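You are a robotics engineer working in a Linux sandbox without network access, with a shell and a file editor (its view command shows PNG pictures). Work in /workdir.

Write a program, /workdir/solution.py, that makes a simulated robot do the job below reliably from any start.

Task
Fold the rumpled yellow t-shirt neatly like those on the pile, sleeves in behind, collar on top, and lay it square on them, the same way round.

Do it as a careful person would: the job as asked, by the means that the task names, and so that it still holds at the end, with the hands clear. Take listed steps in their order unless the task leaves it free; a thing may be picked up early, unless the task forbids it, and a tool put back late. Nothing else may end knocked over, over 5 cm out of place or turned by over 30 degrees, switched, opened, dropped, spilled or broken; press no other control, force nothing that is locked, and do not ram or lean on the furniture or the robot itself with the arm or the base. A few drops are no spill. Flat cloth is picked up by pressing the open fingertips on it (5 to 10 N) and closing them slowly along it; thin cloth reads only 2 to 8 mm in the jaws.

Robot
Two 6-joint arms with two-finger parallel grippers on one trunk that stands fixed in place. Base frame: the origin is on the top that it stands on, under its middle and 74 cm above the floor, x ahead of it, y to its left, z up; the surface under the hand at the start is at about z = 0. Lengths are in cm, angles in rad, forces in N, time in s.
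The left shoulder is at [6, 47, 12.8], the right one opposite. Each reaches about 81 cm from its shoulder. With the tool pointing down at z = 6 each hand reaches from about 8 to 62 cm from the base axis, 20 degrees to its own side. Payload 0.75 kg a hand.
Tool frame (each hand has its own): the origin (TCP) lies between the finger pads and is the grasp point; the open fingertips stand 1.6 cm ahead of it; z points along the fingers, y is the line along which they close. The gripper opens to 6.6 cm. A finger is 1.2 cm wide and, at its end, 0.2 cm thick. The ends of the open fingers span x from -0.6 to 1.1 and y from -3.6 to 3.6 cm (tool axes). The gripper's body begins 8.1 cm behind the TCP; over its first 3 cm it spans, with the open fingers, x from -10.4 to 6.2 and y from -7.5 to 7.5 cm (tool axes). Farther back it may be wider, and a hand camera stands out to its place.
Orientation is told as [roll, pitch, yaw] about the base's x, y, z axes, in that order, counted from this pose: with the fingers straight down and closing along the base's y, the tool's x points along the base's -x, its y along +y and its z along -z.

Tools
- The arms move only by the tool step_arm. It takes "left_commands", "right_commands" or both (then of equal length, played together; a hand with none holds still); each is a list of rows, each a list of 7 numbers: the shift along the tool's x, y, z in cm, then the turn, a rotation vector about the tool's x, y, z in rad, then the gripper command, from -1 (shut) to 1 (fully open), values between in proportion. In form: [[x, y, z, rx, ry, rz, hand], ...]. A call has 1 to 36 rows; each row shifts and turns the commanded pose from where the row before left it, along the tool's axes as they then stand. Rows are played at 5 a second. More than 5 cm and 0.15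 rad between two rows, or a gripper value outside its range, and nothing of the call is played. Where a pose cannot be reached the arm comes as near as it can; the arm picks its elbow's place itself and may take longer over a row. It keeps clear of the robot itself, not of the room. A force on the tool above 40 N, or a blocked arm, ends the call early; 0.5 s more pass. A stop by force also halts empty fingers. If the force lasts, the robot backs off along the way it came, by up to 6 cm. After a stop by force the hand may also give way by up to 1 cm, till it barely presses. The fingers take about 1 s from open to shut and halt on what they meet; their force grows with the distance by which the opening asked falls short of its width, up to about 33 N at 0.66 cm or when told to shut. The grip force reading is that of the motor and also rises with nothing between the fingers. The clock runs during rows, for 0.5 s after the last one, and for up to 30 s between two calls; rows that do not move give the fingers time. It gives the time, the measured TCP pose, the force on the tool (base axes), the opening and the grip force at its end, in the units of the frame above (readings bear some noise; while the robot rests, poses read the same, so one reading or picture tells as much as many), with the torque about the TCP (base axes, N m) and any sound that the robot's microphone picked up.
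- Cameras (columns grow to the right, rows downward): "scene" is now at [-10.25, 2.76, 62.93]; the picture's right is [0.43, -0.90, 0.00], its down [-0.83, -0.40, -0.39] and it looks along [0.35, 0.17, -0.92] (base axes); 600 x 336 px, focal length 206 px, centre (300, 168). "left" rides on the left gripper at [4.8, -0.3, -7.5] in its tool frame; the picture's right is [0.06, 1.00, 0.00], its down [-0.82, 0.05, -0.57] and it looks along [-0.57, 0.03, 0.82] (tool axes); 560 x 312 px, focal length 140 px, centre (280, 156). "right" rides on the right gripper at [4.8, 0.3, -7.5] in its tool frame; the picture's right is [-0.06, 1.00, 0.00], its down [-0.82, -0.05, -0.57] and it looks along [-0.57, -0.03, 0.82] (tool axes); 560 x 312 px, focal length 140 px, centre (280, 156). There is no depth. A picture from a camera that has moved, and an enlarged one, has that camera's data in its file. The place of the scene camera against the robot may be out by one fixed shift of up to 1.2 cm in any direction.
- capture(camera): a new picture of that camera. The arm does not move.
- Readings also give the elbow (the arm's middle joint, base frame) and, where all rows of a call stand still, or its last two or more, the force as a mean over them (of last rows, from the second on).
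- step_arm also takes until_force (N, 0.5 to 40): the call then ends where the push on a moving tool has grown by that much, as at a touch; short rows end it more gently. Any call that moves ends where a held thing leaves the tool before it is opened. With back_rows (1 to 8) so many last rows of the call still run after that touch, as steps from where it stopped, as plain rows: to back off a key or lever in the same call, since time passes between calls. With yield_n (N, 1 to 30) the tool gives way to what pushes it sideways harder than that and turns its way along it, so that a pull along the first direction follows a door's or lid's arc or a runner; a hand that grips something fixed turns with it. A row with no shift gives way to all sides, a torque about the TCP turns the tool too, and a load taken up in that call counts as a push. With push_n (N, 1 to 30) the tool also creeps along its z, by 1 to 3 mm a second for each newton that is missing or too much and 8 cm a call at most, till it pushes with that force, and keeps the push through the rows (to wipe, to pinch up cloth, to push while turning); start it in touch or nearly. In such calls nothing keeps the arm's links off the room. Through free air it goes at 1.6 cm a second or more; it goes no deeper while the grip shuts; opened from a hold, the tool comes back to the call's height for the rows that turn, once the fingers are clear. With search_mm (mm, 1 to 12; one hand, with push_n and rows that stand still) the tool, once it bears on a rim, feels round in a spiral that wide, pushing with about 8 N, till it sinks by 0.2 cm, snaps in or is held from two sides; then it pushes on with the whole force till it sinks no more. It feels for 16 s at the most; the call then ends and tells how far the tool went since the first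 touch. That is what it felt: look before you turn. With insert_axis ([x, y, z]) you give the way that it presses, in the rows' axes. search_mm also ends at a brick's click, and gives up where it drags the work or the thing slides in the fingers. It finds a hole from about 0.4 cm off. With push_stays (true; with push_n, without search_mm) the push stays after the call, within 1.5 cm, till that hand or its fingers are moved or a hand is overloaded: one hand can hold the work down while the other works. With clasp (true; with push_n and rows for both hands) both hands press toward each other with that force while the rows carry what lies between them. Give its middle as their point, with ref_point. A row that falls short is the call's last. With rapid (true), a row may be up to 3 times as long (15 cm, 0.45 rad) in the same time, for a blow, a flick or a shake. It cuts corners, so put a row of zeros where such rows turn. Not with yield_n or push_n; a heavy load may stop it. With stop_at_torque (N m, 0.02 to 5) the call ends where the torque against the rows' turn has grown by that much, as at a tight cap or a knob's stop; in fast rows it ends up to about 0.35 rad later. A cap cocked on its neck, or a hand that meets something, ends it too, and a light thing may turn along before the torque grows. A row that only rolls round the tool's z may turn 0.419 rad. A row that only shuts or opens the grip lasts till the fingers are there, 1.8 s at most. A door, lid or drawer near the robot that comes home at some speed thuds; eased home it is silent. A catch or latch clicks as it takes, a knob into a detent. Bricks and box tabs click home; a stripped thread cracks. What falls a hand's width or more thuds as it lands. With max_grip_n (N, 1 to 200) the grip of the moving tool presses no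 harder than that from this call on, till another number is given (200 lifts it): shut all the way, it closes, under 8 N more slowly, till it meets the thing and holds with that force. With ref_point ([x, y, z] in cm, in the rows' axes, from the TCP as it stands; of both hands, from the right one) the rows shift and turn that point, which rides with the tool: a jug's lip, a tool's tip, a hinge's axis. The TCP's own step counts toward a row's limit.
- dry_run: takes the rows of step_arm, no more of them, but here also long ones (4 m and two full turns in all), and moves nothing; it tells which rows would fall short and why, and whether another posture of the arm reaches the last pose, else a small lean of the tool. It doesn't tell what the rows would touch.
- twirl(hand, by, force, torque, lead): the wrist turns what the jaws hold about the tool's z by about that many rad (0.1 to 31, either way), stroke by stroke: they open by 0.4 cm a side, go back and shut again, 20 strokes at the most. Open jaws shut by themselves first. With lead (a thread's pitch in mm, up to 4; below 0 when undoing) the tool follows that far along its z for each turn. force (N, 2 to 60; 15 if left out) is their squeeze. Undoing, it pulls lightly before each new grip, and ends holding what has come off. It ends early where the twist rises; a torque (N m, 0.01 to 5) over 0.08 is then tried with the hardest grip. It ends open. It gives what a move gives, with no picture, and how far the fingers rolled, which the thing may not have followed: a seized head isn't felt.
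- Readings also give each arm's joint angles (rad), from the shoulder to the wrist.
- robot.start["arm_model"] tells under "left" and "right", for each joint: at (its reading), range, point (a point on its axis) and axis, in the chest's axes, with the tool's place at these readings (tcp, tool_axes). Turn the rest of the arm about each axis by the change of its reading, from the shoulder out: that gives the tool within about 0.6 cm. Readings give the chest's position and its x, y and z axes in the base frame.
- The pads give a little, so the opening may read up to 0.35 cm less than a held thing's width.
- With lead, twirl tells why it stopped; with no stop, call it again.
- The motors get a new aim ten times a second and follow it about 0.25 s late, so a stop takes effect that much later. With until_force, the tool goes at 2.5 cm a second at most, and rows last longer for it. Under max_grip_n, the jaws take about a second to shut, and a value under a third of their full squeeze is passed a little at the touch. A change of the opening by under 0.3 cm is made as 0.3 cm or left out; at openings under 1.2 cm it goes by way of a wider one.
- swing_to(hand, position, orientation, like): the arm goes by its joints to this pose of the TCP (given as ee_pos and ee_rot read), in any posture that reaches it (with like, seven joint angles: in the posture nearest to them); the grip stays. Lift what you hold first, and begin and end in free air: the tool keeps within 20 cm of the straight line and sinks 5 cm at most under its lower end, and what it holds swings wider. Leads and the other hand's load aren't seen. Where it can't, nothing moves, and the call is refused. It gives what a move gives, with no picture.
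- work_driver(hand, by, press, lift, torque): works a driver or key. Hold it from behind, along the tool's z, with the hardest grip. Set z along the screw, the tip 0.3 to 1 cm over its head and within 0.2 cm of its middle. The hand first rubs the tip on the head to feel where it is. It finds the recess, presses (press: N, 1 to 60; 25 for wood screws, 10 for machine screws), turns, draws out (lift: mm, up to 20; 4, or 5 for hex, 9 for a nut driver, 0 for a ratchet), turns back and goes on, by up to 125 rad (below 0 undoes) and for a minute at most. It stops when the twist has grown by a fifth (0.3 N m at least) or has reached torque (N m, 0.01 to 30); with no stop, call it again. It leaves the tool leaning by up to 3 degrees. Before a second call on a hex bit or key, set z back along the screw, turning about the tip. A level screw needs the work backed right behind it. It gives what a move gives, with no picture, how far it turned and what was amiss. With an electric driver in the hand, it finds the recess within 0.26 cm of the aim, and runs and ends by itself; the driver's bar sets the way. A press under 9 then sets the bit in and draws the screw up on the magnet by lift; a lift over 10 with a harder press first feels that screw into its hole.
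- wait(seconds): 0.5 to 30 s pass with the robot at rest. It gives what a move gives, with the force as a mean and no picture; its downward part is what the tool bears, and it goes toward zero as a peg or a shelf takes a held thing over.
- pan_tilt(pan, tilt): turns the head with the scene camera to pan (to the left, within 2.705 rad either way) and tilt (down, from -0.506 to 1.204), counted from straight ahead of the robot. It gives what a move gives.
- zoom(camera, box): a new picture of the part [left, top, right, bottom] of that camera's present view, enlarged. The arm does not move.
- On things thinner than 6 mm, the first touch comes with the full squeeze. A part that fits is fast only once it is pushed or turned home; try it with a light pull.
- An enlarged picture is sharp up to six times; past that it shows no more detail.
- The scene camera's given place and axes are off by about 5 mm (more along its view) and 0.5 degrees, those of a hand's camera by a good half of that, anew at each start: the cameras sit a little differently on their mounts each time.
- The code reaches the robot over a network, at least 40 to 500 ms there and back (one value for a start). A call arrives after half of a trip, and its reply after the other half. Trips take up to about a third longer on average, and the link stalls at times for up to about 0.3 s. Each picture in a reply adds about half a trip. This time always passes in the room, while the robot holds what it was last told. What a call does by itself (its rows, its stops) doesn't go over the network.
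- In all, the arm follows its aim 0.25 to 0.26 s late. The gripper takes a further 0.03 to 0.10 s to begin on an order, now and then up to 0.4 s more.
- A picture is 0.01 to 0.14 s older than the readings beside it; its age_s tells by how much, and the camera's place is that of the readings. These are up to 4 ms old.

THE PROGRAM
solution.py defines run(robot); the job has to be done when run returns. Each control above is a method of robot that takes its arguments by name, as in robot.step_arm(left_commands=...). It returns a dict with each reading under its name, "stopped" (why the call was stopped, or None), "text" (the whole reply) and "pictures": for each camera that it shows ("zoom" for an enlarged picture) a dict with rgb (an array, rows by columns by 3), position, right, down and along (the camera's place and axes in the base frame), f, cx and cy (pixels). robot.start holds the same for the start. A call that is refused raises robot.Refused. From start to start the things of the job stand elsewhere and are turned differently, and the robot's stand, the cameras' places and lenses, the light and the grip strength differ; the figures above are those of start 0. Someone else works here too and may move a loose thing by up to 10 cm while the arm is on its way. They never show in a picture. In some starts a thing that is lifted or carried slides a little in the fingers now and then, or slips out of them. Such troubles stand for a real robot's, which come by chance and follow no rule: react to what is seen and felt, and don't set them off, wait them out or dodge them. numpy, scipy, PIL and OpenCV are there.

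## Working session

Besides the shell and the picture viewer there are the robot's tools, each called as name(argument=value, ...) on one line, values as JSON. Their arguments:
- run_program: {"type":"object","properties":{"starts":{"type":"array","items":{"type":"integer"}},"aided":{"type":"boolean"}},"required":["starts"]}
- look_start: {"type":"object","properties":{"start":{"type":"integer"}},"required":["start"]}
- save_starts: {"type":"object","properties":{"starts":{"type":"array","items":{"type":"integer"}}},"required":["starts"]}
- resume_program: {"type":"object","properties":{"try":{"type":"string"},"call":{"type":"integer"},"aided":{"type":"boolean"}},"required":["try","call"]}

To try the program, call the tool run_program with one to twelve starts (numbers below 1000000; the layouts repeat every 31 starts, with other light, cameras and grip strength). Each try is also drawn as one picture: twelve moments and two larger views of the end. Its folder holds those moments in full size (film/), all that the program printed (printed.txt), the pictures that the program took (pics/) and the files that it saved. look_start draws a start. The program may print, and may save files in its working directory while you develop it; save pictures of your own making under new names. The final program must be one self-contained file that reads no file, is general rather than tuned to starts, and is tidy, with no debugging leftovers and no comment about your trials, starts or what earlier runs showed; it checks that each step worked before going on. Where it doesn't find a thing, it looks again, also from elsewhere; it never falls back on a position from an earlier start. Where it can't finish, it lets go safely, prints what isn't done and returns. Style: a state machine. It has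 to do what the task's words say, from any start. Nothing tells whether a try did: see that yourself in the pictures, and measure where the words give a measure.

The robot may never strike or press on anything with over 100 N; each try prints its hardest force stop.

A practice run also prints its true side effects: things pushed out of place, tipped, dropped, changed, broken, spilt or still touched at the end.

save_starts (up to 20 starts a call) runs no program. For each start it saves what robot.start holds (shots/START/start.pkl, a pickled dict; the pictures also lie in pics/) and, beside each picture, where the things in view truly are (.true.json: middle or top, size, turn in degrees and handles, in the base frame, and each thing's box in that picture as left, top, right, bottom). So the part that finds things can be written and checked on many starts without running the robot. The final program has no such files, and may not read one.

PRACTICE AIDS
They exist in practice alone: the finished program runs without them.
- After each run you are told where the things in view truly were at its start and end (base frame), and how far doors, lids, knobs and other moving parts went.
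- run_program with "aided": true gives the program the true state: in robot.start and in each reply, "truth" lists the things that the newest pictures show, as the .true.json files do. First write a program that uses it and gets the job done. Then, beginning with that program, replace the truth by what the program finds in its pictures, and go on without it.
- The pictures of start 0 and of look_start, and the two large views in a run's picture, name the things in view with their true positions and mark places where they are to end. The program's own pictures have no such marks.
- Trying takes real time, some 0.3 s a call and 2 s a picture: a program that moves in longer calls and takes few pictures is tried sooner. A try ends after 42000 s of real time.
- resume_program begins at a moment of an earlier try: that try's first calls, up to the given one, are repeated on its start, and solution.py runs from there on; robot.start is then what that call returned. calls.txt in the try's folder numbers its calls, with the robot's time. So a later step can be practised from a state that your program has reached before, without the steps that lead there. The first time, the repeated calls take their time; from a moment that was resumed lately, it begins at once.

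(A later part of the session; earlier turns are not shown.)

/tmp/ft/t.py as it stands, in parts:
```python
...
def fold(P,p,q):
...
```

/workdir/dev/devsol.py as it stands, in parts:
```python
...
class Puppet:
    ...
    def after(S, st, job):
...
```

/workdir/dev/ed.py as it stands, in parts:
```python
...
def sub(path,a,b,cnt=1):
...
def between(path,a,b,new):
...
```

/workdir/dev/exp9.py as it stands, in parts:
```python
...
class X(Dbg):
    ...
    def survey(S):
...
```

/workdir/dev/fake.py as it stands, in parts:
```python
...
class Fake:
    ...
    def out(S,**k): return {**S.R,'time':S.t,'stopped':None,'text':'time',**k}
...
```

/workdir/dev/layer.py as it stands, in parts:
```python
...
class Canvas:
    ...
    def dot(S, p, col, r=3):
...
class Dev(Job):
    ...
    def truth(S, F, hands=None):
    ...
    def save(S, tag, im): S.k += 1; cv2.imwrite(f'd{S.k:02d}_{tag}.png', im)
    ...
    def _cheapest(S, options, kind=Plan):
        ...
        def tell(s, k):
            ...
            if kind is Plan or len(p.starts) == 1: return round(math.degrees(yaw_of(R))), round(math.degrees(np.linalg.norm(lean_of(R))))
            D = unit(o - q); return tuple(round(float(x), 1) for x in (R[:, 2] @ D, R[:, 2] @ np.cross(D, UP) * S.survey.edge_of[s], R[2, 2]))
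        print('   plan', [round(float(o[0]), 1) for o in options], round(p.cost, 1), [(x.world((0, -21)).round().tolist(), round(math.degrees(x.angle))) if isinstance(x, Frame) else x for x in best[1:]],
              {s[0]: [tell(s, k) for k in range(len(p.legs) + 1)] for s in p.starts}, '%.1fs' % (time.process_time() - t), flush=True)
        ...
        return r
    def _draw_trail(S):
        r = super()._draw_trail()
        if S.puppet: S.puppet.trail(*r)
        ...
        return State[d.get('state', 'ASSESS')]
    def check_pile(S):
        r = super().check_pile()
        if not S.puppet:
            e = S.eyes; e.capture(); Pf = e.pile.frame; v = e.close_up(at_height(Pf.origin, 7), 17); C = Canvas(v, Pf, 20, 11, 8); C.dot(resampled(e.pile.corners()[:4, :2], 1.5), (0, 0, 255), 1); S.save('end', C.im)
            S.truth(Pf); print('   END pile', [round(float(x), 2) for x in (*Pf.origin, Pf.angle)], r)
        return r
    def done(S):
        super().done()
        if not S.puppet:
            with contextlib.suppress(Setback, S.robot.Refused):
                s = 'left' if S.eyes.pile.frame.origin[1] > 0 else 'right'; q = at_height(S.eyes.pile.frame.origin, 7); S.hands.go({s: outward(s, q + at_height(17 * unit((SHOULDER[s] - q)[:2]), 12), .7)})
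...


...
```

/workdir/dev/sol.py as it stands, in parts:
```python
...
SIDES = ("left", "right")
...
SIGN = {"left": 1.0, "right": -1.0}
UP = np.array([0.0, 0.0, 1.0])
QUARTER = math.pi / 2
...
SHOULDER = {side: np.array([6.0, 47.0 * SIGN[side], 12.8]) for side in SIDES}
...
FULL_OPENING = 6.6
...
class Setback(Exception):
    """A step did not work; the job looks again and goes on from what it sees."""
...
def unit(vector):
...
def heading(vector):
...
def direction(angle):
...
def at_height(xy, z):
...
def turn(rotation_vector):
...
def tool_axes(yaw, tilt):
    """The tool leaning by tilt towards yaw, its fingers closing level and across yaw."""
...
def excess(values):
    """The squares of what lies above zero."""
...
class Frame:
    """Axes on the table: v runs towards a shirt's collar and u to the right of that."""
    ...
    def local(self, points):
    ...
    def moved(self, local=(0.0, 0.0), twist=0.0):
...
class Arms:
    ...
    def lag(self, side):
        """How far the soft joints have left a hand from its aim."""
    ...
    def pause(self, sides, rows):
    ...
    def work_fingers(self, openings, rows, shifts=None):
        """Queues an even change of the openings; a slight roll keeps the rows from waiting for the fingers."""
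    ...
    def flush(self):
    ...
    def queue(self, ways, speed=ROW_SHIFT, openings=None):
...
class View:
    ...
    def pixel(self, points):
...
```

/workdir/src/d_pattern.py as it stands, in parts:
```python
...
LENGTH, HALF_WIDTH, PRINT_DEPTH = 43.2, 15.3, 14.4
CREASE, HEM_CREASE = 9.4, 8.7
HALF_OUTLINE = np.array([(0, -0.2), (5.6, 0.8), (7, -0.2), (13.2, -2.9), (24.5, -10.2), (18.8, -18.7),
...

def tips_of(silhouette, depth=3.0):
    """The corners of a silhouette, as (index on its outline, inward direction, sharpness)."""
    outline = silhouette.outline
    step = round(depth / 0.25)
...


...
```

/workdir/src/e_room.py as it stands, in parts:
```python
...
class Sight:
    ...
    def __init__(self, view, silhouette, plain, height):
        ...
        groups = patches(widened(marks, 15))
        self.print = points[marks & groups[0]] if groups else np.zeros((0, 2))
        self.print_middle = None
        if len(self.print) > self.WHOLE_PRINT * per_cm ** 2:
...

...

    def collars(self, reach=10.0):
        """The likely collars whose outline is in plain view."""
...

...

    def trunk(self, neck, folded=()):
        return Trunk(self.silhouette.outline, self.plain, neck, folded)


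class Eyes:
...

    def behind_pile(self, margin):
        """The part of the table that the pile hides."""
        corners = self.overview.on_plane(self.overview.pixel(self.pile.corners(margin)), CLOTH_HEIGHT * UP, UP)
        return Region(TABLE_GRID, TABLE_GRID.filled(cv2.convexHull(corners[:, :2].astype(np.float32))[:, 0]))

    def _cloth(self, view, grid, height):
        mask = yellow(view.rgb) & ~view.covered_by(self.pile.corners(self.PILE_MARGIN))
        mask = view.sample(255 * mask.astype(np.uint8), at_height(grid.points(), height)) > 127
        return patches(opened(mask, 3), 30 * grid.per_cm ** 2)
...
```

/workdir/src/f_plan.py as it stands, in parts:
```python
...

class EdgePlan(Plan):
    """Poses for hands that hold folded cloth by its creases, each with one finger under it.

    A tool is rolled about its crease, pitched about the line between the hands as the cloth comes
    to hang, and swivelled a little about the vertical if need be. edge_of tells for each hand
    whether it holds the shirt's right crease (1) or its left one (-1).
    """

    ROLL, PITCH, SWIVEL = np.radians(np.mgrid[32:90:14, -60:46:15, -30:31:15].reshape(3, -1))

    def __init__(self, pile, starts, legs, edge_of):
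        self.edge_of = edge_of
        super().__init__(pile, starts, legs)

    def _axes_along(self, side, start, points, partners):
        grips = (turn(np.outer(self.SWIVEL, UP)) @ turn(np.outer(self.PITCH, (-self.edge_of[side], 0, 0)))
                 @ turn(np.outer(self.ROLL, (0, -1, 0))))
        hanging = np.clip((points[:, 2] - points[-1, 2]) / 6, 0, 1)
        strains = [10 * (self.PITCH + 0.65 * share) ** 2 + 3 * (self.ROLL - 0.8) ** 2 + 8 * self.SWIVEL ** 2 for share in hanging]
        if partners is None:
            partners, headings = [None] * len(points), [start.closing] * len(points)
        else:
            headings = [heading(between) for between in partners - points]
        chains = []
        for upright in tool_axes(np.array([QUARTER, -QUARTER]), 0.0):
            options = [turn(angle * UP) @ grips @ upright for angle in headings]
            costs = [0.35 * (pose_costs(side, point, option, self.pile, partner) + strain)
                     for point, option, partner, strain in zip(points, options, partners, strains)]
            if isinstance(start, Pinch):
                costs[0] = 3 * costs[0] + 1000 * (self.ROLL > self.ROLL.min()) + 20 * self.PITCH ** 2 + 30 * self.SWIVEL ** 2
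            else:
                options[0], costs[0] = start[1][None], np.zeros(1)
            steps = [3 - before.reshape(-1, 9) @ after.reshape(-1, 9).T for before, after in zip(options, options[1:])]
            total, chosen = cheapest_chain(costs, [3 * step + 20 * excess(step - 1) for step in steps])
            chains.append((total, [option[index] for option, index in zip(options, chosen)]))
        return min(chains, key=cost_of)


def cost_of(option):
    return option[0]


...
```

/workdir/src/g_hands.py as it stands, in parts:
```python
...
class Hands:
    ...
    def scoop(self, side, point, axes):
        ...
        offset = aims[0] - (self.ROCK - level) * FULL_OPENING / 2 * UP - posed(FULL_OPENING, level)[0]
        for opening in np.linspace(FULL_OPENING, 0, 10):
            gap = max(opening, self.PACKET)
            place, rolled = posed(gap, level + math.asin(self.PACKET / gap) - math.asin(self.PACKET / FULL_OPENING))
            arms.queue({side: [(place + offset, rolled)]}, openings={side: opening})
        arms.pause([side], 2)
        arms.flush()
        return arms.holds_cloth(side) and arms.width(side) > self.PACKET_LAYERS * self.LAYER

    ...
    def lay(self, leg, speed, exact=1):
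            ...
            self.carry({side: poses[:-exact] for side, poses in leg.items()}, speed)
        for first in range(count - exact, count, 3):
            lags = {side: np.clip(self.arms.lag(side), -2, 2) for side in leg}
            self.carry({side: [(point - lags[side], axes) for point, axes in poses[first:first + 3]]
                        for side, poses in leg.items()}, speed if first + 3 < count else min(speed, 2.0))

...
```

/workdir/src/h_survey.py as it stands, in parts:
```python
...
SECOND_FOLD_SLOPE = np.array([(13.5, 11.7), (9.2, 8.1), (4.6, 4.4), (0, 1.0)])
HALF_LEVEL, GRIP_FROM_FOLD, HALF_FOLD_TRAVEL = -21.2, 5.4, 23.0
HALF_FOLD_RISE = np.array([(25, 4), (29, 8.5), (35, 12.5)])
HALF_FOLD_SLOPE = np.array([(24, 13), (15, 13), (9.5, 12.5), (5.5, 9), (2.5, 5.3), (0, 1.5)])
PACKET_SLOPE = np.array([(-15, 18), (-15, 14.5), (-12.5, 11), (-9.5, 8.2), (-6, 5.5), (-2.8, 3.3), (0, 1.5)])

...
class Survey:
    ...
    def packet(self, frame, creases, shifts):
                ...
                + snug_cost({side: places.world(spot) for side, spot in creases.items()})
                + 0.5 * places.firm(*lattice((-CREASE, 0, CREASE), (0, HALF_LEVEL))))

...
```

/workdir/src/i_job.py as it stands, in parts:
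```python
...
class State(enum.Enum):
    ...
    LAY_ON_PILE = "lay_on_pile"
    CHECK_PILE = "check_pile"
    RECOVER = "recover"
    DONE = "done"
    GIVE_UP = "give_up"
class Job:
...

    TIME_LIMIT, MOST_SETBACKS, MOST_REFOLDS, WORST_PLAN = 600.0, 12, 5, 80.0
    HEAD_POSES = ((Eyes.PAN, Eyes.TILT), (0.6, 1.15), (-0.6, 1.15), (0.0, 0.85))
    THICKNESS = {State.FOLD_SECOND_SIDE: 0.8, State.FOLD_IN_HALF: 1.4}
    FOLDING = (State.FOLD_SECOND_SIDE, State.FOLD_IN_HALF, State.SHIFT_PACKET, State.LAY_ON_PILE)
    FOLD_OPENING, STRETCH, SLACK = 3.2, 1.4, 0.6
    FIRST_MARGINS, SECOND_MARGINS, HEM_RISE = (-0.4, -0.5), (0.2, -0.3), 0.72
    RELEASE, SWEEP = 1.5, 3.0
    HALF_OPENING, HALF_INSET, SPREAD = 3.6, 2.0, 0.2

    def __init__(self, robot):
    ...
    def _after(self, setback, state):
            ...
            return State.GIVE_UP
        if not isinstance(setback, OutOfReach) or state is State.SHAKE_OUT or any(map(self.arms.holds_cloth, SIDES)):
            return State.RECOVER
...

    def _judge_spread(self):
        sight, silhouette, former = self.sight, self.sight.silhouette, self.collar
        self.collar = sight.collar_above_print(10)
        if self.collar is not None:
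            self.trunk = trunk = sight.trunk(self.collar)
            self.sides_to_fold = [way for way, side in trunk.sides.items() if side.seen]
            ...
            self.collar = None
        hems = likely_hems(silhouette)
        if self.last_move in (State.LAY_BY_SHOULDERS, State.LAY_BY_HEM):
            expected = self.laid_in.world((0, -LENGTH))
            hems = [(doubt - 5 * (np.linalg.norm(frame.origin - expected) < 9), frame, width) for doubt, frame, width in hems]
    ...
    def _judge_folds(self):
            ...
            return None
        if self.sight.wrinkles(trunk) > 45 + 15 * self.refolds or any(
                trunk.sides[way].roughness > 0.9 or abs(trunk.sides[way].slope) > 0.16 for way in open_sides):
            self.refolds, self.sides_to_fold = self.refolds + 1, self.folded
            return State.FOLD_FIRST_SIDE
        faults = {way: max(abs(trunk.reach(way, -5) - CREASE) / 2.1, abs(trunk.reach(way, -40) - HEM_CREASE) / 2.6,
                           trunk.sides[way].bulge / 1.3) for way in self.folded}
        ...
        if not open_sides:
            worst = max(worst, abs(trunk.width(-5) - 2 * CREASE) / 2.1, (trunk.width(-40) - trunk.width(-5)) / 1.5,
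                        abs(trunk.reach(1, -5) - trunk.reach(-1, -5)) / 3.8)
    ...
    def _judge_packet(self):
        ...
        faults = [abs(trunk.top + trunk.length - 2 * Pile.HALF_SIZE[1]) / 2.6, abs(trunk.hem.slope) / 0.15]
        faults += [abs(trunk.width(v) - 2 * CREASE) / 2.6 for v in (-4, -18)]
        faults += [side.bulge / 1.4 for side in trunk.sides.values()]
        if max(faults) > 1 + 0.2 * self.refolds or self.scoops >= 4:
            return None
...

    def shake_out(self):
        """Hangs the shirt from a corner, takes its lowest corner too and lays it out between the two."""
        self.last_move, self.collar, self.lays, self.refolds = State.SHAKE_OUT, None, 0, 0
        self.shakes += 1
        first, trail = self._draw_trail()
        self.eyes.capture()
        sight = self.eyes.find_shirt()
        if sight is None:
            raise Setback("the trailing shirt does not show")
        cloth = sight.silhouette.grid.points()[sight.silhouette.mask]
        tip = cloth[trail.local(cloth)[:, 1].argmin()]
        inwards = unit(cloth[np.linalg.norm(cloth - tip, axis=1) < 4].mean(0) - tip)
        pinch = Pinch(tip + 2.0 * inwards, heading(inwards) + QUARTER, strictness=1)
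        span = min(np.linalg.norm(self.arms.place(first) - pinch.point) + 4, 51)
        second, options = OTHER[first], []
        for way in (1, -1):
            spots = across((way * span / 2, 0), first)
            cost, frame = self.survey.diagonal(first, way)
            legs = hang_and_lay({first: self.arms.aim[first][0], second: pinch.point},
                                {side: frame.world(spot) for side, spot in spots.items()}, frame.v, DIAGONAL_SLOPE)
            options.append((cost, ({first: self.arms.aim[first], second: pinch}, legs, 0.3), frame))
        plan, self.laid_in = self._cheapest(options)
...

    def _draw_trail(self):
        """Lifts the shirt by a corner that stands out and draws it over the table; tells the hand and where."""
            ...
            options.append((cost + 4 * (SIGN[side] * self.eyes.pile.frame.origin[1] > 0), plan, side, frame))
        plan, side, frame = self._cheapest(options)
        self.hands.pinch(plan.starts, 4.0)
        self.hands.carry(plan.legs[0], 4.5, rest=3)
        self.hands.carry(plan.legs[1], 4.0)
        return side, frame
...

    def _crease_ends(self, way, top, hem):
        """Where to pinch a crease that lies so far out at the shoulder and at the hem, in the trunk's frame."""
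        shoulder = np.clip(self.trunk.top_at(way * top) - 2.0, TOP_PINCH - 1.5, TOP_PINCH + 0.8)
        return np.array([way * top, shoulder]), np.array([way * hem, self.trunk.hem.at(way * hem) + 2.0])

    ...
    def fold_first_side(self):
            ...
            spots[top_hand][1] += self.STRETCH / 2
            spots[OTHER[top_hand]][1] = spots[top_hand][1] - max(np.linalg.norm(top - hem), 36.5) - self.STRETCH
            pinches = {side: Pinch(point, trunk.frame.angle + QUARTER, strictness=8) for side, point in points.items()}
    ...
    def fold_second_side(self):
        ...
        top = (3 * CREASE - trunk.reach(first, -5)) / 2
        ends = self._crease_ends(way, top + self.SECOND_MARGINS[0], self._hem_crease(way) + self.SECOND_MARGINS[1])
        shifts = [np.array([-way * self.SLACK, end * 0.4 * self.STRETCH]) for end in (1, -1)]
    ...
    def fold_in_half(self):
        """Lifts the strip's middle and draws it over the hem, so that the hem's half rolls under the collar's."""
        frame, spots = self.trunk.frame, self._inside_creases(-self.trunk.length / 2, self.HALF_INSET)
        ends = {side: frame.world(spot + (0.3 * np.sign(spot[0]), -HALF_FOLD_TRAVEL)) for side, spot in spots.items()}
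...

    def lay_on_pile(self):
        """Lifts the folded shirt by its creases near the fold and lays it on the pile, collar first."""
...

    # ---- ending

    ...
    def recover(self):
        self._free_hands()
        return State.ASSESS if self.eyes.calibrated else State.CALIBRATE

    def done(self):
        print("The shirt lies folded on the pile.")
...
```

View /workdir/view/a.png

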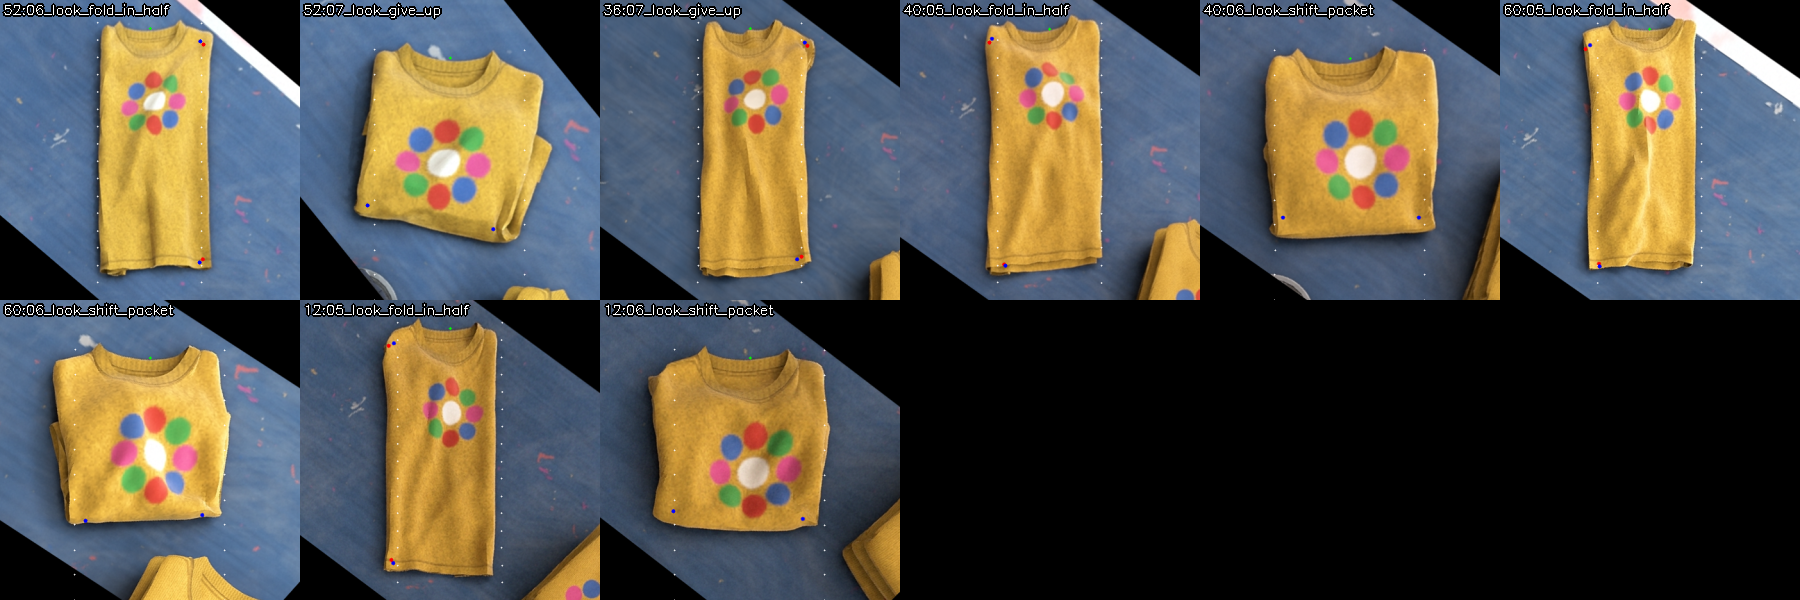

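```bash
cd /workdir; cat dev/ed.py; python - <<'E'
import sys; sys.path.insert(0,'dev')
from ed import *
# pattern
sub('src/d_pattern.py','CREASE, HEM_CREASE = 9.4, 8.7','CREASE, HEM_CREASE = 8.7, 8.3')
sub('src/d_pattern.py','''

def tips_of(''','''PRINT_RIMS = np.vstack([radius * direction(np.radians(np.arange(0, 360, 30))) + middle for radius, middle in
                        [(1.73, (0, 0))] + [(1.39, 4.02 * direction(petal * math.pi / 4)) for petal in range(8)]])


def tips_of(''')
# plan
between('src/f_plan.py','class EdgePlan(Plan):','def cost_of(option):','''class EdgePlan(Plan):
    """Poses for hands that hold folded cloth by its creases, each with one finger under it.

    A tool scoops rolled over its crease, and swivelled a little if its arm needs that. From there it
    rolls on about the crease and pitches by up to droop as the cloth comes to hang, but it keeps the
    crease from toeing in, which would buckle the fold. edge_of tells for each hand whether it holds
    the shirt's right crease (1) or its left one (-1); seats tells how hands sit that hold it already.
    """

    SEATS = [(swivel, turn(swivel * UP) @ turn((0, -math.radians(32), 0)) @ tool_axes(yaw, 0.0))
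             for swivel in np.radians([-24, -12, 0, 12, 24]) for yaw in (QUARTER, -QUARTER)]
    ROLL, PITCH, TOE = np.radians(np.mgrid[0:57:14, -75:16:15, -12:25:6].reshape(3, -1))

    def __init__(self, pile, starts, legs, edge_of, droop=0.0, seats=None):
        self.edge_of, self.droop, self.seats = edge_of, droop, dict(seats or {})
        super().__init__(pile, starts, legs)

    def _axes_along(self, side, start, points, partners):
        edge = self.edge_of[side]
        bends = (turn(np.outer(self.PITCH, (-edge, 0, 0))) @ turn(np.outer(self.TOE, -edge * UP))
                 @ turn(np.outer(self.ROLL, (0, -1, 0))))
        hanging = np.clip((points[:, 2] - points[-1, 2]) / 6, 0, 1)
        strains = [(10 + 20 * (share == 0)) * (self.PITCH + self.droop * share) ** 2 + 3 * (self.ROLL - 0.25) ** 2
                   + (3 - 2 * share) * (15 * (self.TOE + 0.08) ** 2 + 30 * excess(self.TOE)) for share in hanging]
        if partners is None:
            partners, headings = [None] * len(points), [start.closing] * len(points)
            strains = [100 * (self.PITCH ** 2 + self.TOE ** 2 + self.ROLL ** 2)] * len(points)
        else:
            headings = [heading(between) for between in partners - points]
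        chains = []
        for swivel, seat in [self.seats[side]] if side in self.seats else self.SEATS:
            options = [turn(angle * UP) @ bends @ seat for angle in headings]
            options[0] = (turn(headings[0] * UP) @ seat if isinstance(start, Pinch) else start[1])[None]
            costs = [0.35 * pose_costs(side, point, option, self.pile, partner)
                     for point, option, partner in zip(points, options, partners)]
            costs = [3 * costs[0] + 15 * swivel ** 2] + [cost + 0.35 * strain for cost, strain in zip(costs[1:], strains[1:])]
            steps = [3 - before.reshape(-1, 9) @ after.reshape(-1, 9).T for before, after in zip(options, options[1:])]
            total, chosen = cheapest_chain(costs, [3 * step + 20 * excess(step - 1) for step in steps])
            chains.append((total, [option[index] for option, index in zip(options, chosen)], (swivel, seat)))
        total, axes, self.seats[side] = min(chains, key=cost_of)
        return total, axes


''')
# hands
sub('src/g_hands.py','''        for opening in np.linspace(FULL_OPENING, 0, 10):
            gap = max(opening, self.PACKET)
            place, rolled = posed(gap, level + math.asin(self.PACKET / gap) - math.asin(self.PACKET / FULL_OPENING))
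            arms.queue({side: [(place + offset, rolled)]}, openings={side: opening})
        arms.pause([side], 2)
        arms.flush()
''','''        for gap in np.linspace(FULL_OPENING, self.PACKET, 9):
            place, rolled = posed(gap, level + math.asin(self.PACKET / gap) - math.asin(self.PACKET / FULL_OPENING))
            arms.queue({side: [(place + offset, rolled)]}, openings={side: gap})
        for _ in range(2):
            arms.work_fingers({side: 0.0}, 2)
        arms.flush()
''')
sub('src/g_hands.py','''        for first in range(count - exact, count, 3):
            lags = {side: np.clip(self.arms.lag(side), -2, 2) for side in leg}
            self.carry({side: [(point - lags[side], axes) for point, axes in poses[first:first + 3]]
                        for side, poses in leg.items()}, speed if first + 3 < count else min(speed, 2.0))''','''        for first in range(count - exact, count, 2):
            lags = {side: np.clip(self.arms.lag(side), -2.5, 2.5) for side in leg}
            self.carry({side: [(point - lags[side], axes) for point, axes in poses[first:first + 2]]
                        for side, poses in leg.items()}, speed if first + 2 < count else min(speed, 2.0))''')
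# survey
sub('src/h_survey.py','HALF_LEVEL, GRIP_FROM_FOLD, HALF_FOLD_TRAVEL = -21.2,','HALF_LEVEL, GRIP_FROM_FOLD, HALF_FOLD_TRAVEL = -22.1,')
sub('src/h_survey.py','PACKET_SLOPE = np.array([(-15, 18), (-15, 14.5), (-12.5, 11), (-9.5, 8.2), (-6, 5.5), (-2.8, 3.3), (0, 1.5)])',
 'PACKET_SLOPE = np.array([(-15, 20), (-15, 16), (-12.3, 12.2), (-9.3, 8.8), (-6, 5.7), (-2.8, 3.3), (0, 1.5)])')
sub('src/h_survey.py','+ 0.5 * places.firm(*lattice((-CREASE, 0, CREASE), (0, HALF_LEVEL))))','+ 0.15 * places.firm(*lattice((-CREASE, 0, CREASE), (0, HALF_LEVEL))))')
# room
sub('src/e_room.py','''        self.print = points[marks & groups[0]] if groups else np.zeros((0, 2))
''','''        self.marks = marks & groups[0] if groups else marks
        self.print = points[self.marks]
''')
sub('src/e_room.py','''    def collars(self, reach=10.0):''','''    def fit_print(self, angle):
        """The frame of a whole print that points about this way, and how far folds have warped its pattern."""
        marks = Region(self.silhouette.grid, self.marks)
        fit = least_squares(lambda values: marks.distance(Frame(values[:2], values[2] / 4).world(values[3] / 4 * PRINT_RIMS)),
                            [*self.print_middle, 4 * angle, 4.0])
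        return Frame(fit.x[:2], fit.x[2] / 4), math.sqrt(np.mean(fit.fun ** 2))

    def collars(self, reach=10.0):''')
sub('src/e_room.py','''    def behind_pile(self, margin):
        """The part of the table that the pile hides."""
        corners = self.overview.on_plane(self.overview.pixel(self.pile.corners(margin)), CLOTH_HEIGHT * UP, UP)
        return Region(TABLE_GRID, TABLE_GRID.filled(cv2.convexHull(corners[:, :2].astype(np.float32))[:, 0]))

    def _cloth(self, view, grid, height):
        mask = yellow(view.rgb) & ~view.covered_by(self.pile.corners(self.PILE_MARGIN))
''','''    def shadow(self, corners, grid, height):
        """The part of a level plane that shows in line with the body between these corners."""
        corners = self.overview.on_plane(self.overview.pixel(corners), height * UP, UP)
        return Region(grid, grid.filled(cv2.convexHull(corners[:, :2].astype(np.float32))[:, 0]))

    def behind_pile(self, margin):
        return self.shadow(self.pile.corners(margin), TABLE_GRID, CLOTH_HEIGHT)

    def _cloth(self, view, grid, height, beside_pile=True):
        mask = yellow(view.rgb) & ~(view.covered_by(self.pile.corners(self.PILE_MARGIN)) & beside_pile)
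''')
open('src/e_room.py','a').write('''
    def look_at_pile(self, height):
        """The whole pile as it shows with a shirt on it whose top lies at this height, or None."""
        middle = self.pile.frame.origin
        view, grid = self.close_up(at_height(middle, height), 18), Grid(middle - 24, middle + 24, 6)
        cloth = self._cloth(view, grid, height, beside_pile=False)
        return Sight(view, Region(grid, cloth[0]), None, height) if cloth else None
''')
# job
J='src/i_job.py'
sub(J,'''    CHECK_PILE = "check_pile"
''','''    CHECK_PILE = "check_pile"
    TAKE_OFF_PILE = "take_off_pile"
''')
sub(J,'''    TIME_LIMIT, MOST_SETBACKS, MOST_REFOLDS, WORST_PLAN = 600.0, 12, 5, 80.0''','''    TIME_LIMIT, LAST_RESTART, MOST_SETBACKS, MOST_REFOLDS, WORST_PLAN = 900.0, 560.0, 12, 3, 80.0''')
sub(J,'''    FOLD_OPENING, STRETCH, SLACK = 3.2, 1.4, 0.6
    FIRST_MARGINS, SECOND_MARGINS, HEM_RISE = (-0.4, -0.5), (0.2, -0.3), 0.72
    RELEASE, SWEEP = 1.5, 3.0
    HALF_OPENING, HALF_INSET, SPREAD = 3.6, 2.0, 0.2
''','''    FOLD_OPENING, STRETCH, SLACK = 3.2, 1.1, 0.2
    FIRST_MARGINS, SECOND_MARGINS, HEM_RISE = (-0.1, -0.4), (0.2, -0.2), 0.72
    RELEASE, SWEEP = 1.5, 3.0
    HALF_OPENING, HALF_INSET, HALF_SURPLUS = 3.6, 2.0, 0.9
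    SPREAD, DROOP, LANDINGS = 0.8, 0.65, ((0.0, 1.0, 0.0), (4.0, 0.8, 0.0), (10.0, 0.8, 1.0), (20.0, 0.65, 1.3))
    TOP_HEIGHT, TOP_PRINT = Pile.HEIGHT + 2.6, np.array([0.0, -3.0])
''')
between(J,'''        self.collar = sight.collar_above_print(10)
''','''        if self.collar is not None:
            self.trunk = trunk''','''        hems = likely_hems(silhouette)
        self.collar = sight.collar_above_print(10) or sight.neck_opposite(hems)
''')
sub(J,'''        hems = likely_hems(silhouette)
        if self.last_move in''','''        if self.last_move in''')
sub('src/e_room.py','''    def trunk(self, neck, folded=()):''','''    def neck_opposite(self, hems):
        """The frame at the neck as told by the print and a hem that fits with its place, or None."""
        for doubt, hem, _ in hems if self.print_middle is not None else ():
            if doubt < 6 and np.linalg.norm((hem.local(self.print_middle) - (0, LENGTH - PRINT_DEPTH)) / (3.5, 4)) < 1:
                return self.neck(hem.angle)
        return None

    def trunk(self, neck, folded=()):''')
sub(J,'''        if self.sight.wrinkles(trunk) > 45 + 15 * self.refolds or any(
                trunk.sides[way].roughness > 0.9 or abs(trunk.sides[way].slope) > 0.16 for way in open_sides):
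            self.refolds, self.sides_to_fold = self.refolds + 1, self.folded
''','''        rolled = any(trunk.sides[way].roughness > 0.9 or abs(trunk.sides[way].slope) > 0.16 for way in open_sides)
        if rolled and self.refolds:
            return None
        if rolled or self.sight.wrinkles(trunk) > 45 + 15 * self.refolds:
            self.refolds, self.sides_to_fold = self.refolds + 1, self.folded
''')
sub(J,'''abs(trunk.reach(way, -40) - HEM_CREASE) / 2.6,''','''abs(trunk.reach(way, -40) - HEM_CREASE) / 3.0,''')
sub(J,'''abs(trunk.width(-5) - 2 * CREASE) / 2.1, (trunk.width(-40) - trunk.width(-5)) / 1.5,''','''abs(trunk.width(-5) - 2 * CREASE) / 1.9, (trunk.width(-40) - 2 * CREASE) / 2.2,''')
sub(J,'''        faults += [abs(trunk.width(v) - 2 * CREASE) / 2.6 for v in (-4, -18)]
        faults += [side.bulge / 1.4 for side in trunk.sides.values()]
        if max(faults) > 1 + 0.2 * self.refolds or self.scoops >= 4:''','''        faults += [abs(trunk.width(v) - 2 * Pile.HALF_SIZE[0]) / 2.4 for v in (-4, -18)]
        faults += [side.bulge / 1.4 for side in trunk.sides.values()]
        if max(faults) > (2 if self._late() else 1) or self.scoops >= 4:''')
sub(J,'''    def _judge_spread(self):''','''    def _late(self):
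        """Whether there is no time left to begin afresh."""
        return self.arms.reading["time"] > self.LAST_RESTART

    def _judge_spread(self):''')
between(J,'''    def shake_out(self):''','''        self.eyes.capture()
        sight = self.eyes.find_shirt()''','''    def shake_out(self):
        """Spreads the shirt out anew, beginning with a corner that stands out."""
        silhouette = self.sight.silhouette
        radii = np.linalg.norm(silhouette.outline - silhouette.centre, axis=1)
        tips = sorted(tips_of(silhouette), key=lambda tip: -np.roll(radii, 20 - tip[0])[:41].mean())
        if not tips:
            raise Setback("no corner of the shirt shows")
        index, inwards, _ = tips[max(self.shakes - 1, 0) % min(3, len(tips))]
        return self._shake_from([Pinch(silhouette.outline[index] + 2.3 * inwards, heading(inwards) + QUARTER, 0.4, 0.7)])

    def take_off_pile(self):
        """Spreads a shirt that lies badly on the pile out anew, beginning with a shoulder if its print tells where."""
        frame, middle = self.eyes.pile.frame, self.sight.print_middle
        spots = [(0, 0)] if middle is None else [np.clip(frame.local(middle) + (way * 6, 10), -8, 8) for way in (1, -1)]
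        return self._shake_from([Pinch(frame.world(spot), frame.angle, Pile.HEIGHT + 1.0, 0.2) for spot in spots])

    def _shake_from(self, corners):
        """Hangs the shirt from one of these corners, takes its lowest corner too and lays it out between the two."""
        self.shakes, self.lays, self.refolds, self.collar, self.folded = self.shakes + 1, 0, 0, None, ()
        first, trail = self._draw_trail(corners)
''')
between(J,'''    def _draw_trail(self):''','''        plan, side, frame = self._cheapest(options)
        self.hands.pinch(plan.starts, 4.0)''','''    def _draw_trail(self, corners):
        """Lifts the shirt by one of these corners and draws it over the table; tells the hand and where."""
        options = []
        for side, pinch in itertools.product(SIDES, corners):
            cost, frame = self.survey.trail(side)
            lay = lay_points(frame.origin, frame.v, TRAIL_SLOPE)
            lift = np.array([pinch.point + 14 * UP, at_height((3 * pinch.point + lay[0]) / 4, 38 + pinch.point[2]), lay[0]])
            plan = {side: pinch}, [{side: lift}, {side: lay[1:]}], 0.1
            options.append((cost + 4 * (SIGN[side] * self.eyes.pile.frame.origin[1] > 0), plan, side, frame))
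''')
sub(J,'''        self.hands.pinch(plan.starts, 4.0)
        self.hands.carry(plan.legs[0], 4.5, rest=3)''','''        self.hands.pinch(plan.starts, 4.0)
        self.last_move = State.SHAKE_OUT
        self.hands.carry(plan.legs[0], 4.5, rest=3)''')
sub(J,'''    def _crease_ends(self, way, top, hem):''','''    def _crease_ends(self, way, top, hem, inset=3.0):''')
sub(J,'''self.trunk.hem.at(way * hem) + 2.0])''','''self.trunk.hem.at(way * hem) + inset])''')
sub(J,'''self._hem_crease(way) + self.SECOND_MARGINS[1])''','''self._hem_crease(way) + self.SECOND_MARGINS[1], 2.3)''')
sub(J,'max(np.linalg.norm(top - hem), 36.5)','max(np.linalg.norm(top - hem), 35.5)')
sub(J,'self._inside_creases(-self.trunk.length / 2, self.HALF_INSET)','self._inside_creases(-self.trunk.length / 2 - self.HALF_SURPLUS, self.HALF_INSET)')
between(J,'''    def lay_on_pile(self):''','''    # ---- ending''','''    def _landings(self, starts, half_span, level):
        """Ways from these points onto the pile: (cost, legs, droop). A short run, or an aim off its middle, spares reach."""
        pile = self.eyes.pile.frame
        far = max(SIDES, key=lambda side: np.linalg.norm(SHOULDER[side][:2] - pile.origin))
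        for cost, run, miss in self.LANDINGS:
            aim = pile.moved((0, level) + miss * unit(pile.local(SHOULDER[far])))
            lay = self._abreast(aim, half_span, PACKET_SLOPE * (run, 1) + (0, Pile.HEIGHT))
            legs = [lift_points(starts, {side: way[0] for side, way in lay.items()}, 4), {side: way[1:] for side, way in lay.items()}]
            yield cost, legs, self.DROOP * run ** 2

    def lay_on_pile(self):
        """Lifts the folded shirt by its creases near the fold and lays it on the pile, collar first."""
        trunk, grip_level, edge_of = self.trunk, GRIP_FROM_FOLD - self.trunk.length, self.survey.edge_of
        grips, spots = self._edge_grips(grip_level), self._inside_creases(grip_level, self.hands.SCOOP_DEPTH)
        half_span = abs(spots["left"][0] - spots["right"][0]) / 2 + self.SPREAD
        level = (trunk.length - trunk.top) / 2 + grip_level
        heights = np.linspace(4, PACKET_SLOPE[0, 1] + Pile.HEIGHT - 2, 3)
        rise = self._abreast(trunk.frame.moved(sum(spots.values()) / 2), half_span, np.stack([-0.012 * heights ** 2, heights], -1))
        landings = self._landings({side: way[-1] for side, way in rise.items()}, half_span, level)
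        plan, = self._cheapest([(cost, (grips, [rise, *legs], edge_of, droop)) for cost, legs, droop in landings], EdgePlan)
        for count, side in enumerate(SIDES, 1):
            if not self.hands.scoop(side, *plan.starts[side]):
                self.scoops += 1
                self.hands.slide_out(SIDES[:count])
                return State.ASSESS
        self.last_move, self.folded = State.LAY_ON_PILE, ()
        self.hands.carry(plan.legs[0], 3.0, rest=2)
        planned_for = self.eyes.pile
        self.eyes.capture()
        self.eyes.find_pile(0.35)
        if self.eyes.pile.shift_from(planned_for) > 2.0:
            landings = self._landings({side: self.arms.aim[side][0] for side in SIDES}, half_span, level)
            plan, = self._cheapest([(cost, (self.arms.aim, legs, edge_of, droop, plan.seats)) for cost, legs, droop in landings], EdgePlan)
        else:
            self.eyes.pile = planned_for
        self.hands.carry(plan.legs[-2], 2.6, rest=3)
        self.hands.lay(plan.legs[-1], 2.6, exact=len(PACKET_SLOPE) - 1)
        self.hands.settle({side: poses[-1][0] for side, poses in plan.legs[-1].items()})
        self.hands.slide_out(SIDES)
        return State.CHECK_PILE

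    def check_pile(self):
        """Looks whether the shirt lies smooth and square on the pile; if not, it is begun afresh while there is time."""
        self.hands.park()
        self.eyes.capture()
        beside = self.eyes.find_shirt()
        if beside is not None and beside.silhouette.area > 200:
            return State.ASSESS
        self.sight = self.eyes.look_at_pile(self.TOP_HEIGHT)
        if self.sight is None:
            raise Setback("the pile does not show")
        if self.sight.print_middle is not None and max(self._faults_on_pile()) < 1:
            return State.DONE
        return State.GIVE_UP if self._late() else State.TAKE_OFF_PILE

    def _faults_on_pile(self):
        """How far the top shirt is warped, shifted, turned and beyond the pile's edges; 1 is as much as will do."""
        pile, silhouette = self.eyes.pile, self.sight.silhouette
        mark, warp = self.sight.fit_print(pile.frame.angle)
        room = self.eyes.shadow(pile.corners(0.25, self.TOP_HEIGHT - 0.5), silhouette.grid, self.TOP_HEIGHT)
        return [warp / 0.36, *np.abs(pile.frame.local(mark.origin) - self.TOP_PRINT) / (2.0, 2.2),
                abs(mark.angle - pile.frame.angle) / 0.25, room.distance(silhouette.outline).max() / 2.3]

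''')
sub(J,'''        self._free_hands()
        return State.ASSESS if self.eyes.calibrated else State.CALIBRATE''','''        self._free_hands()
        if not self.eyes.calibrated:
            return State.CALIBRATE
        return State.CHECK_PILE if self.last_move is State.LAY_ON_PILE else State.ASSESS''')
sub(J,'''        if not isinstance(setback, OutOfReach) or state is State.SHAKE_OUT or any(map(self.arms.holds_cloth, SIDES)):''','''        if not isinstance(setback, OutOfReach) or state in self.SHAKING or any(map(self.arms.holds_cloth, SIDES)):''')
sub(J,'''    FOLDING = (''','''    SHAKING = (State.SHAKE_OUT, State.TAKE_OFF_PILE)
    FOLDING = (''')
# dev layer
L='dev/layer.py'
sub(L,'''    def _draw_trail(S):
        r = super()._draw_trail()''','''    def _draw_trail(S, c):
        r = super()._draw_trail(c)''')
between(L,'''    def check_pile(S):''','''    def done(S):''','''    def check_pile(S):
        if S.puppet: S.hands.park(); return State.DONE
        S.sight = None; r = super().check_pile(); e = S.eyes; Pf = e.pile.frame
        if S.sight is not None:
            C = Canvas(S.sight.view, Pf, 20, 11, 8.4); C.dot(resampled(e.pile.corners()[:4, :2], 1.5), (0, 0, 255), 1); S.save('end', C.im)
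            S.truth(Pf); print('   END pile', [round(float(x), 2) for x in (*Pf.origin, Pf.angle)], r, S.sight.print_middle is not None and np.round(S._faults_on_pile(), 2).tolist())
        with open('states.txt', 'a') as fh: fh.write('%d %r\\n' % (S.robot.n, dict(correction=e.correction.tolist(), last_move='LAY_ON_PILE', folded=[], laid_in=None, pile=[*Pf.origin.tolist(), Pf.angle], state='CHECK_PILE')))
        return r
''')
sub(L,'''            D = unit(o - q); return tuple(round(float(x), 1) for x in (R[:, 2] @ D, R[:, 2] @ np.cross(D, UP) * S.survey.edge_of[s], R[2, 2]))''',
'''            e = S.survey.edge_of[s]; sw, seat = p.seats[s]; B = turn(-heading(o - q) * UP) @ R @ seat.T; a = Rotation.from_matrix(B).as_euler('XZY', degrees=True)
            return '%.0f/%.0f/%.0f' % (-a[2] + 32, -e * a[0], -e * a[1]) if k else 'sw%.0f' % math.degrees(sw)''')
sub(L,'''[round(float(o[0]), 1) for o in options], round(p.cost, 1), [(''','''[round(float(o[0]), 1) for o in options], round(p.cost, 1), *(['droop %.2f' % p.droop] if kind is EdgePlan else []), [(''')
E
sed -i 's/(\\S+) (\\\[\.\*?\\\]) \\{/(\\S+) (?:droop \\S+ )?(\\[.*?\\]) \\{/' dev/allfake.sh; grep -n 'plan \\\[' dev/allfake.sh; python dev/build.py dev; python dev/fake.py 12 "dict(TIME_LIMIT=400,verbose=2)" | cut -c1-260 | tail -22
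```

```text
import os
P=lambda p: os.path.join('/workdir',p)
def sub(path,a,b,cnt=1):
    s=open(P(path)).read(); assert a in s,(path,a); open(P(path),'w').write(s.replace(a,b,cnt))
def between(path,a,b,new):
    s=open(P(path)).read(); i=s.index(a); j=s.index(b,i) if b else len(s); open(P(path),'w').write(s[:i]+new+s[j:])
11:        m=re.match(r'\s+plan \[(.*?)\] (\S+) (?:droop \S+ )?(\[.*?\]) \{',l)
     press l r=43 tilt=0 z2.9 F0>z-0.2 F0>z-1.1 F0>z-2.0 F0>z-2.9 F0>z-3.8 F0 e[-0.4  0.2] W1.20 10s
     press r r=54 tilt=0 z2.9 F0>z-0.4 F0>z-1.4 F0>z-2.4 F0>z-3.4 F0>z-4.4 F0 e[-0.1 -0.4] W1.20 10s
     laid [79] 125s/5 l err[-0. -0.  0.] w1.20 | r err[ 0. -0.  0.] w1.20
   find_pile err 0.31 shift 0.0
[84] 132s/5 look area 729 print 62 | folded (1, -1) len 43.2 top 0.7 hem(r 0.03 s 0.00) side-1(8.9..7.8 r 0.03 b 0.1) side1(8.9..7.8 r 0.04 b 0.1) print [ -0.  -14.7] wr 0
[84] 132s/5 FOLD_IN_HALF
   plan [0.0] 4.6 [] {'l': [(-53, 30), (-53, 36), (-53, 36)], 'r': [(117, 50), (87, 60), (87, 36)]} 0.2s
     press l r=40 tilt=30 z3.1 F0>z0.1 F0>z-0.7 F0>z-1.5 F0>z-2.2 F0>z-3.0 F0 e[-0.3  0.3] W1.20 12s
     press r r=63 tilt=50 z3.1 F0>z-0.4 F0>z-1.4 F0>z-2.4 F0>z-3.4 F0>z-4.4 F0 e[-0.2 -0.3] W1.20 12s
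     laid [95] 152s/6 l err[0. 0. 0.] w1.20 | r err[0. 0. 0.] w1.20
   find_pile err 0.31 shift 0.0
   packet State.LAY_ON_PILE stay 0.0 {'left': (1.8, array([-3.,  0.])), 'right': (1.9, array([3. , 2.4]))}
[100] 159s/6 look area 392 print 60 | folded (1, -1) len 21.4 top 0.7 hem(r 0.02 s 0.00) side-1(9.1..9.1 r 0.02 b 0.1) side1(9.1..9.1 r 0.03 b 0.0) print [ -0.  -14.5] wr 0
[100] 159s/6 LAY_ON_PILE
   plan [0.0, 4.0, 10.0, 20.0] 15.6 droop 0.42 [] {'l': ['sw12', '32/-30/-6', '88/-30/6', '46/0/-6'], 'r': ['sw12', '60/-15/6', '46/-15/-12', '32/-0/-6']} 1.9s
     press l r=44 tilt=32 z4.9 F0>z3.4 F0>z1.1 F0>z0.2 F0>z-0.6 F0>z-1.4 F0>z-2.3 F0>z-3.1 F0>z-3.9 F0>z-4.8 F0>z-5.6 F0>z-3.2 F0 e[-0.3  0.6] W1.20 21s
     press r r=48 tilt=32 z4.9 F0>z3.4 F0>z1.0 F0>z-0.0 F0>z-1.0 F0>z-2.0 F0>z-3.0 F0>z-4.0 F0>z-5.0 F0>z-6.0 F0>z-7.0 F0>z-4.0 F0 e[ 0.  -0.5] W1.20 18s
   find_pile err 0.31 shift 0.0
     laid [137] 211s/7 l err[-0.  0.  0.] w1.20 | r err[ 0. -0.  0.] w1.20
[139] 215s/7 CHECK_PILE
[140] 218s/7 DONE
The shirt lies folded on the pile.
```

```bash
cd /workdir; ls; wc -l src/*; cat dev/variants.py; cat dev/allfake.sh
```

```text
dev
old
pics
runs
shots
solution.py
src
start0
view
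   167 src/a_geometry.py
   129 src/b_motion.py
   116 src/c_vision.py
   135 src/d_pattern.py
   275 src/e_room.py
   204 src/f_plan.py
   196 src/g_hands.py
   216 src/h_survey.py
   536 src/i_job.py
  1974 total


BASE = dict(air=0, verbose=1, TIME_LIMIT=150, MOST_SETBACKS=2)
VAR = {}
#!/bin/bash
# usage: allfake.sh starts
cd /workdir; echo $1 | tr ',' '\n' | xargs -P2 -I{} sh -c 'python dev/fake.py {} "dict(TIME_LIMIT=400,verbose=2,MOST_SETBACKS=0)" > /tmp/fake_{}.txt 2>&1'
python - $1 <<'PY'
import sys,re
for s in sys.argv[1].split(','):
    o=s.rjust(2)+' '; st=''
    for l in open(f'/tmp/fake_{s}.txt'):
        m=re.match(r'\[\d+\] \S+ ([A-Z_]+)$',l.strip())
        if m: st=m[1]; o+='' if st in('CALIBRATE','CHECK_PILE') else '|'+{'SHAKE_OUT':'sh','LAY_BY_SHOULDERS':'ls','LAY_BY_HEM':'lh','FOLD_FIRST_SIDE':'f1','FOLD_SECOND_SIDE':'f2','FOLD_IN_HALF':'half','SHIFT_PACKET':'shift','LAY_ON_PILE':'pile'}.get(st,st)+' '
        m=re.match(r'\s+plan \[(.*?)\] (\S+) (?:droop \S+ )?(\[.*?\]) \{',l)
        if m: o+='%.0f+%.0f '%(min(map(float,m[1].split(','))),float(m[2]))+(re.sub(r'\.0|[ \[\]\']','',m[3])+' ' if st in('FOLD_FIRST_SIDE','LAY_BY_SHOULDERS') else '')
        if 'no plan' in l: o+='NOPLAN'+l.split('plan')[1].strip()[:60]+' '
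        if 'Error' in l: o+=l.strip()[:80]
    print(o[:300])
PY
```

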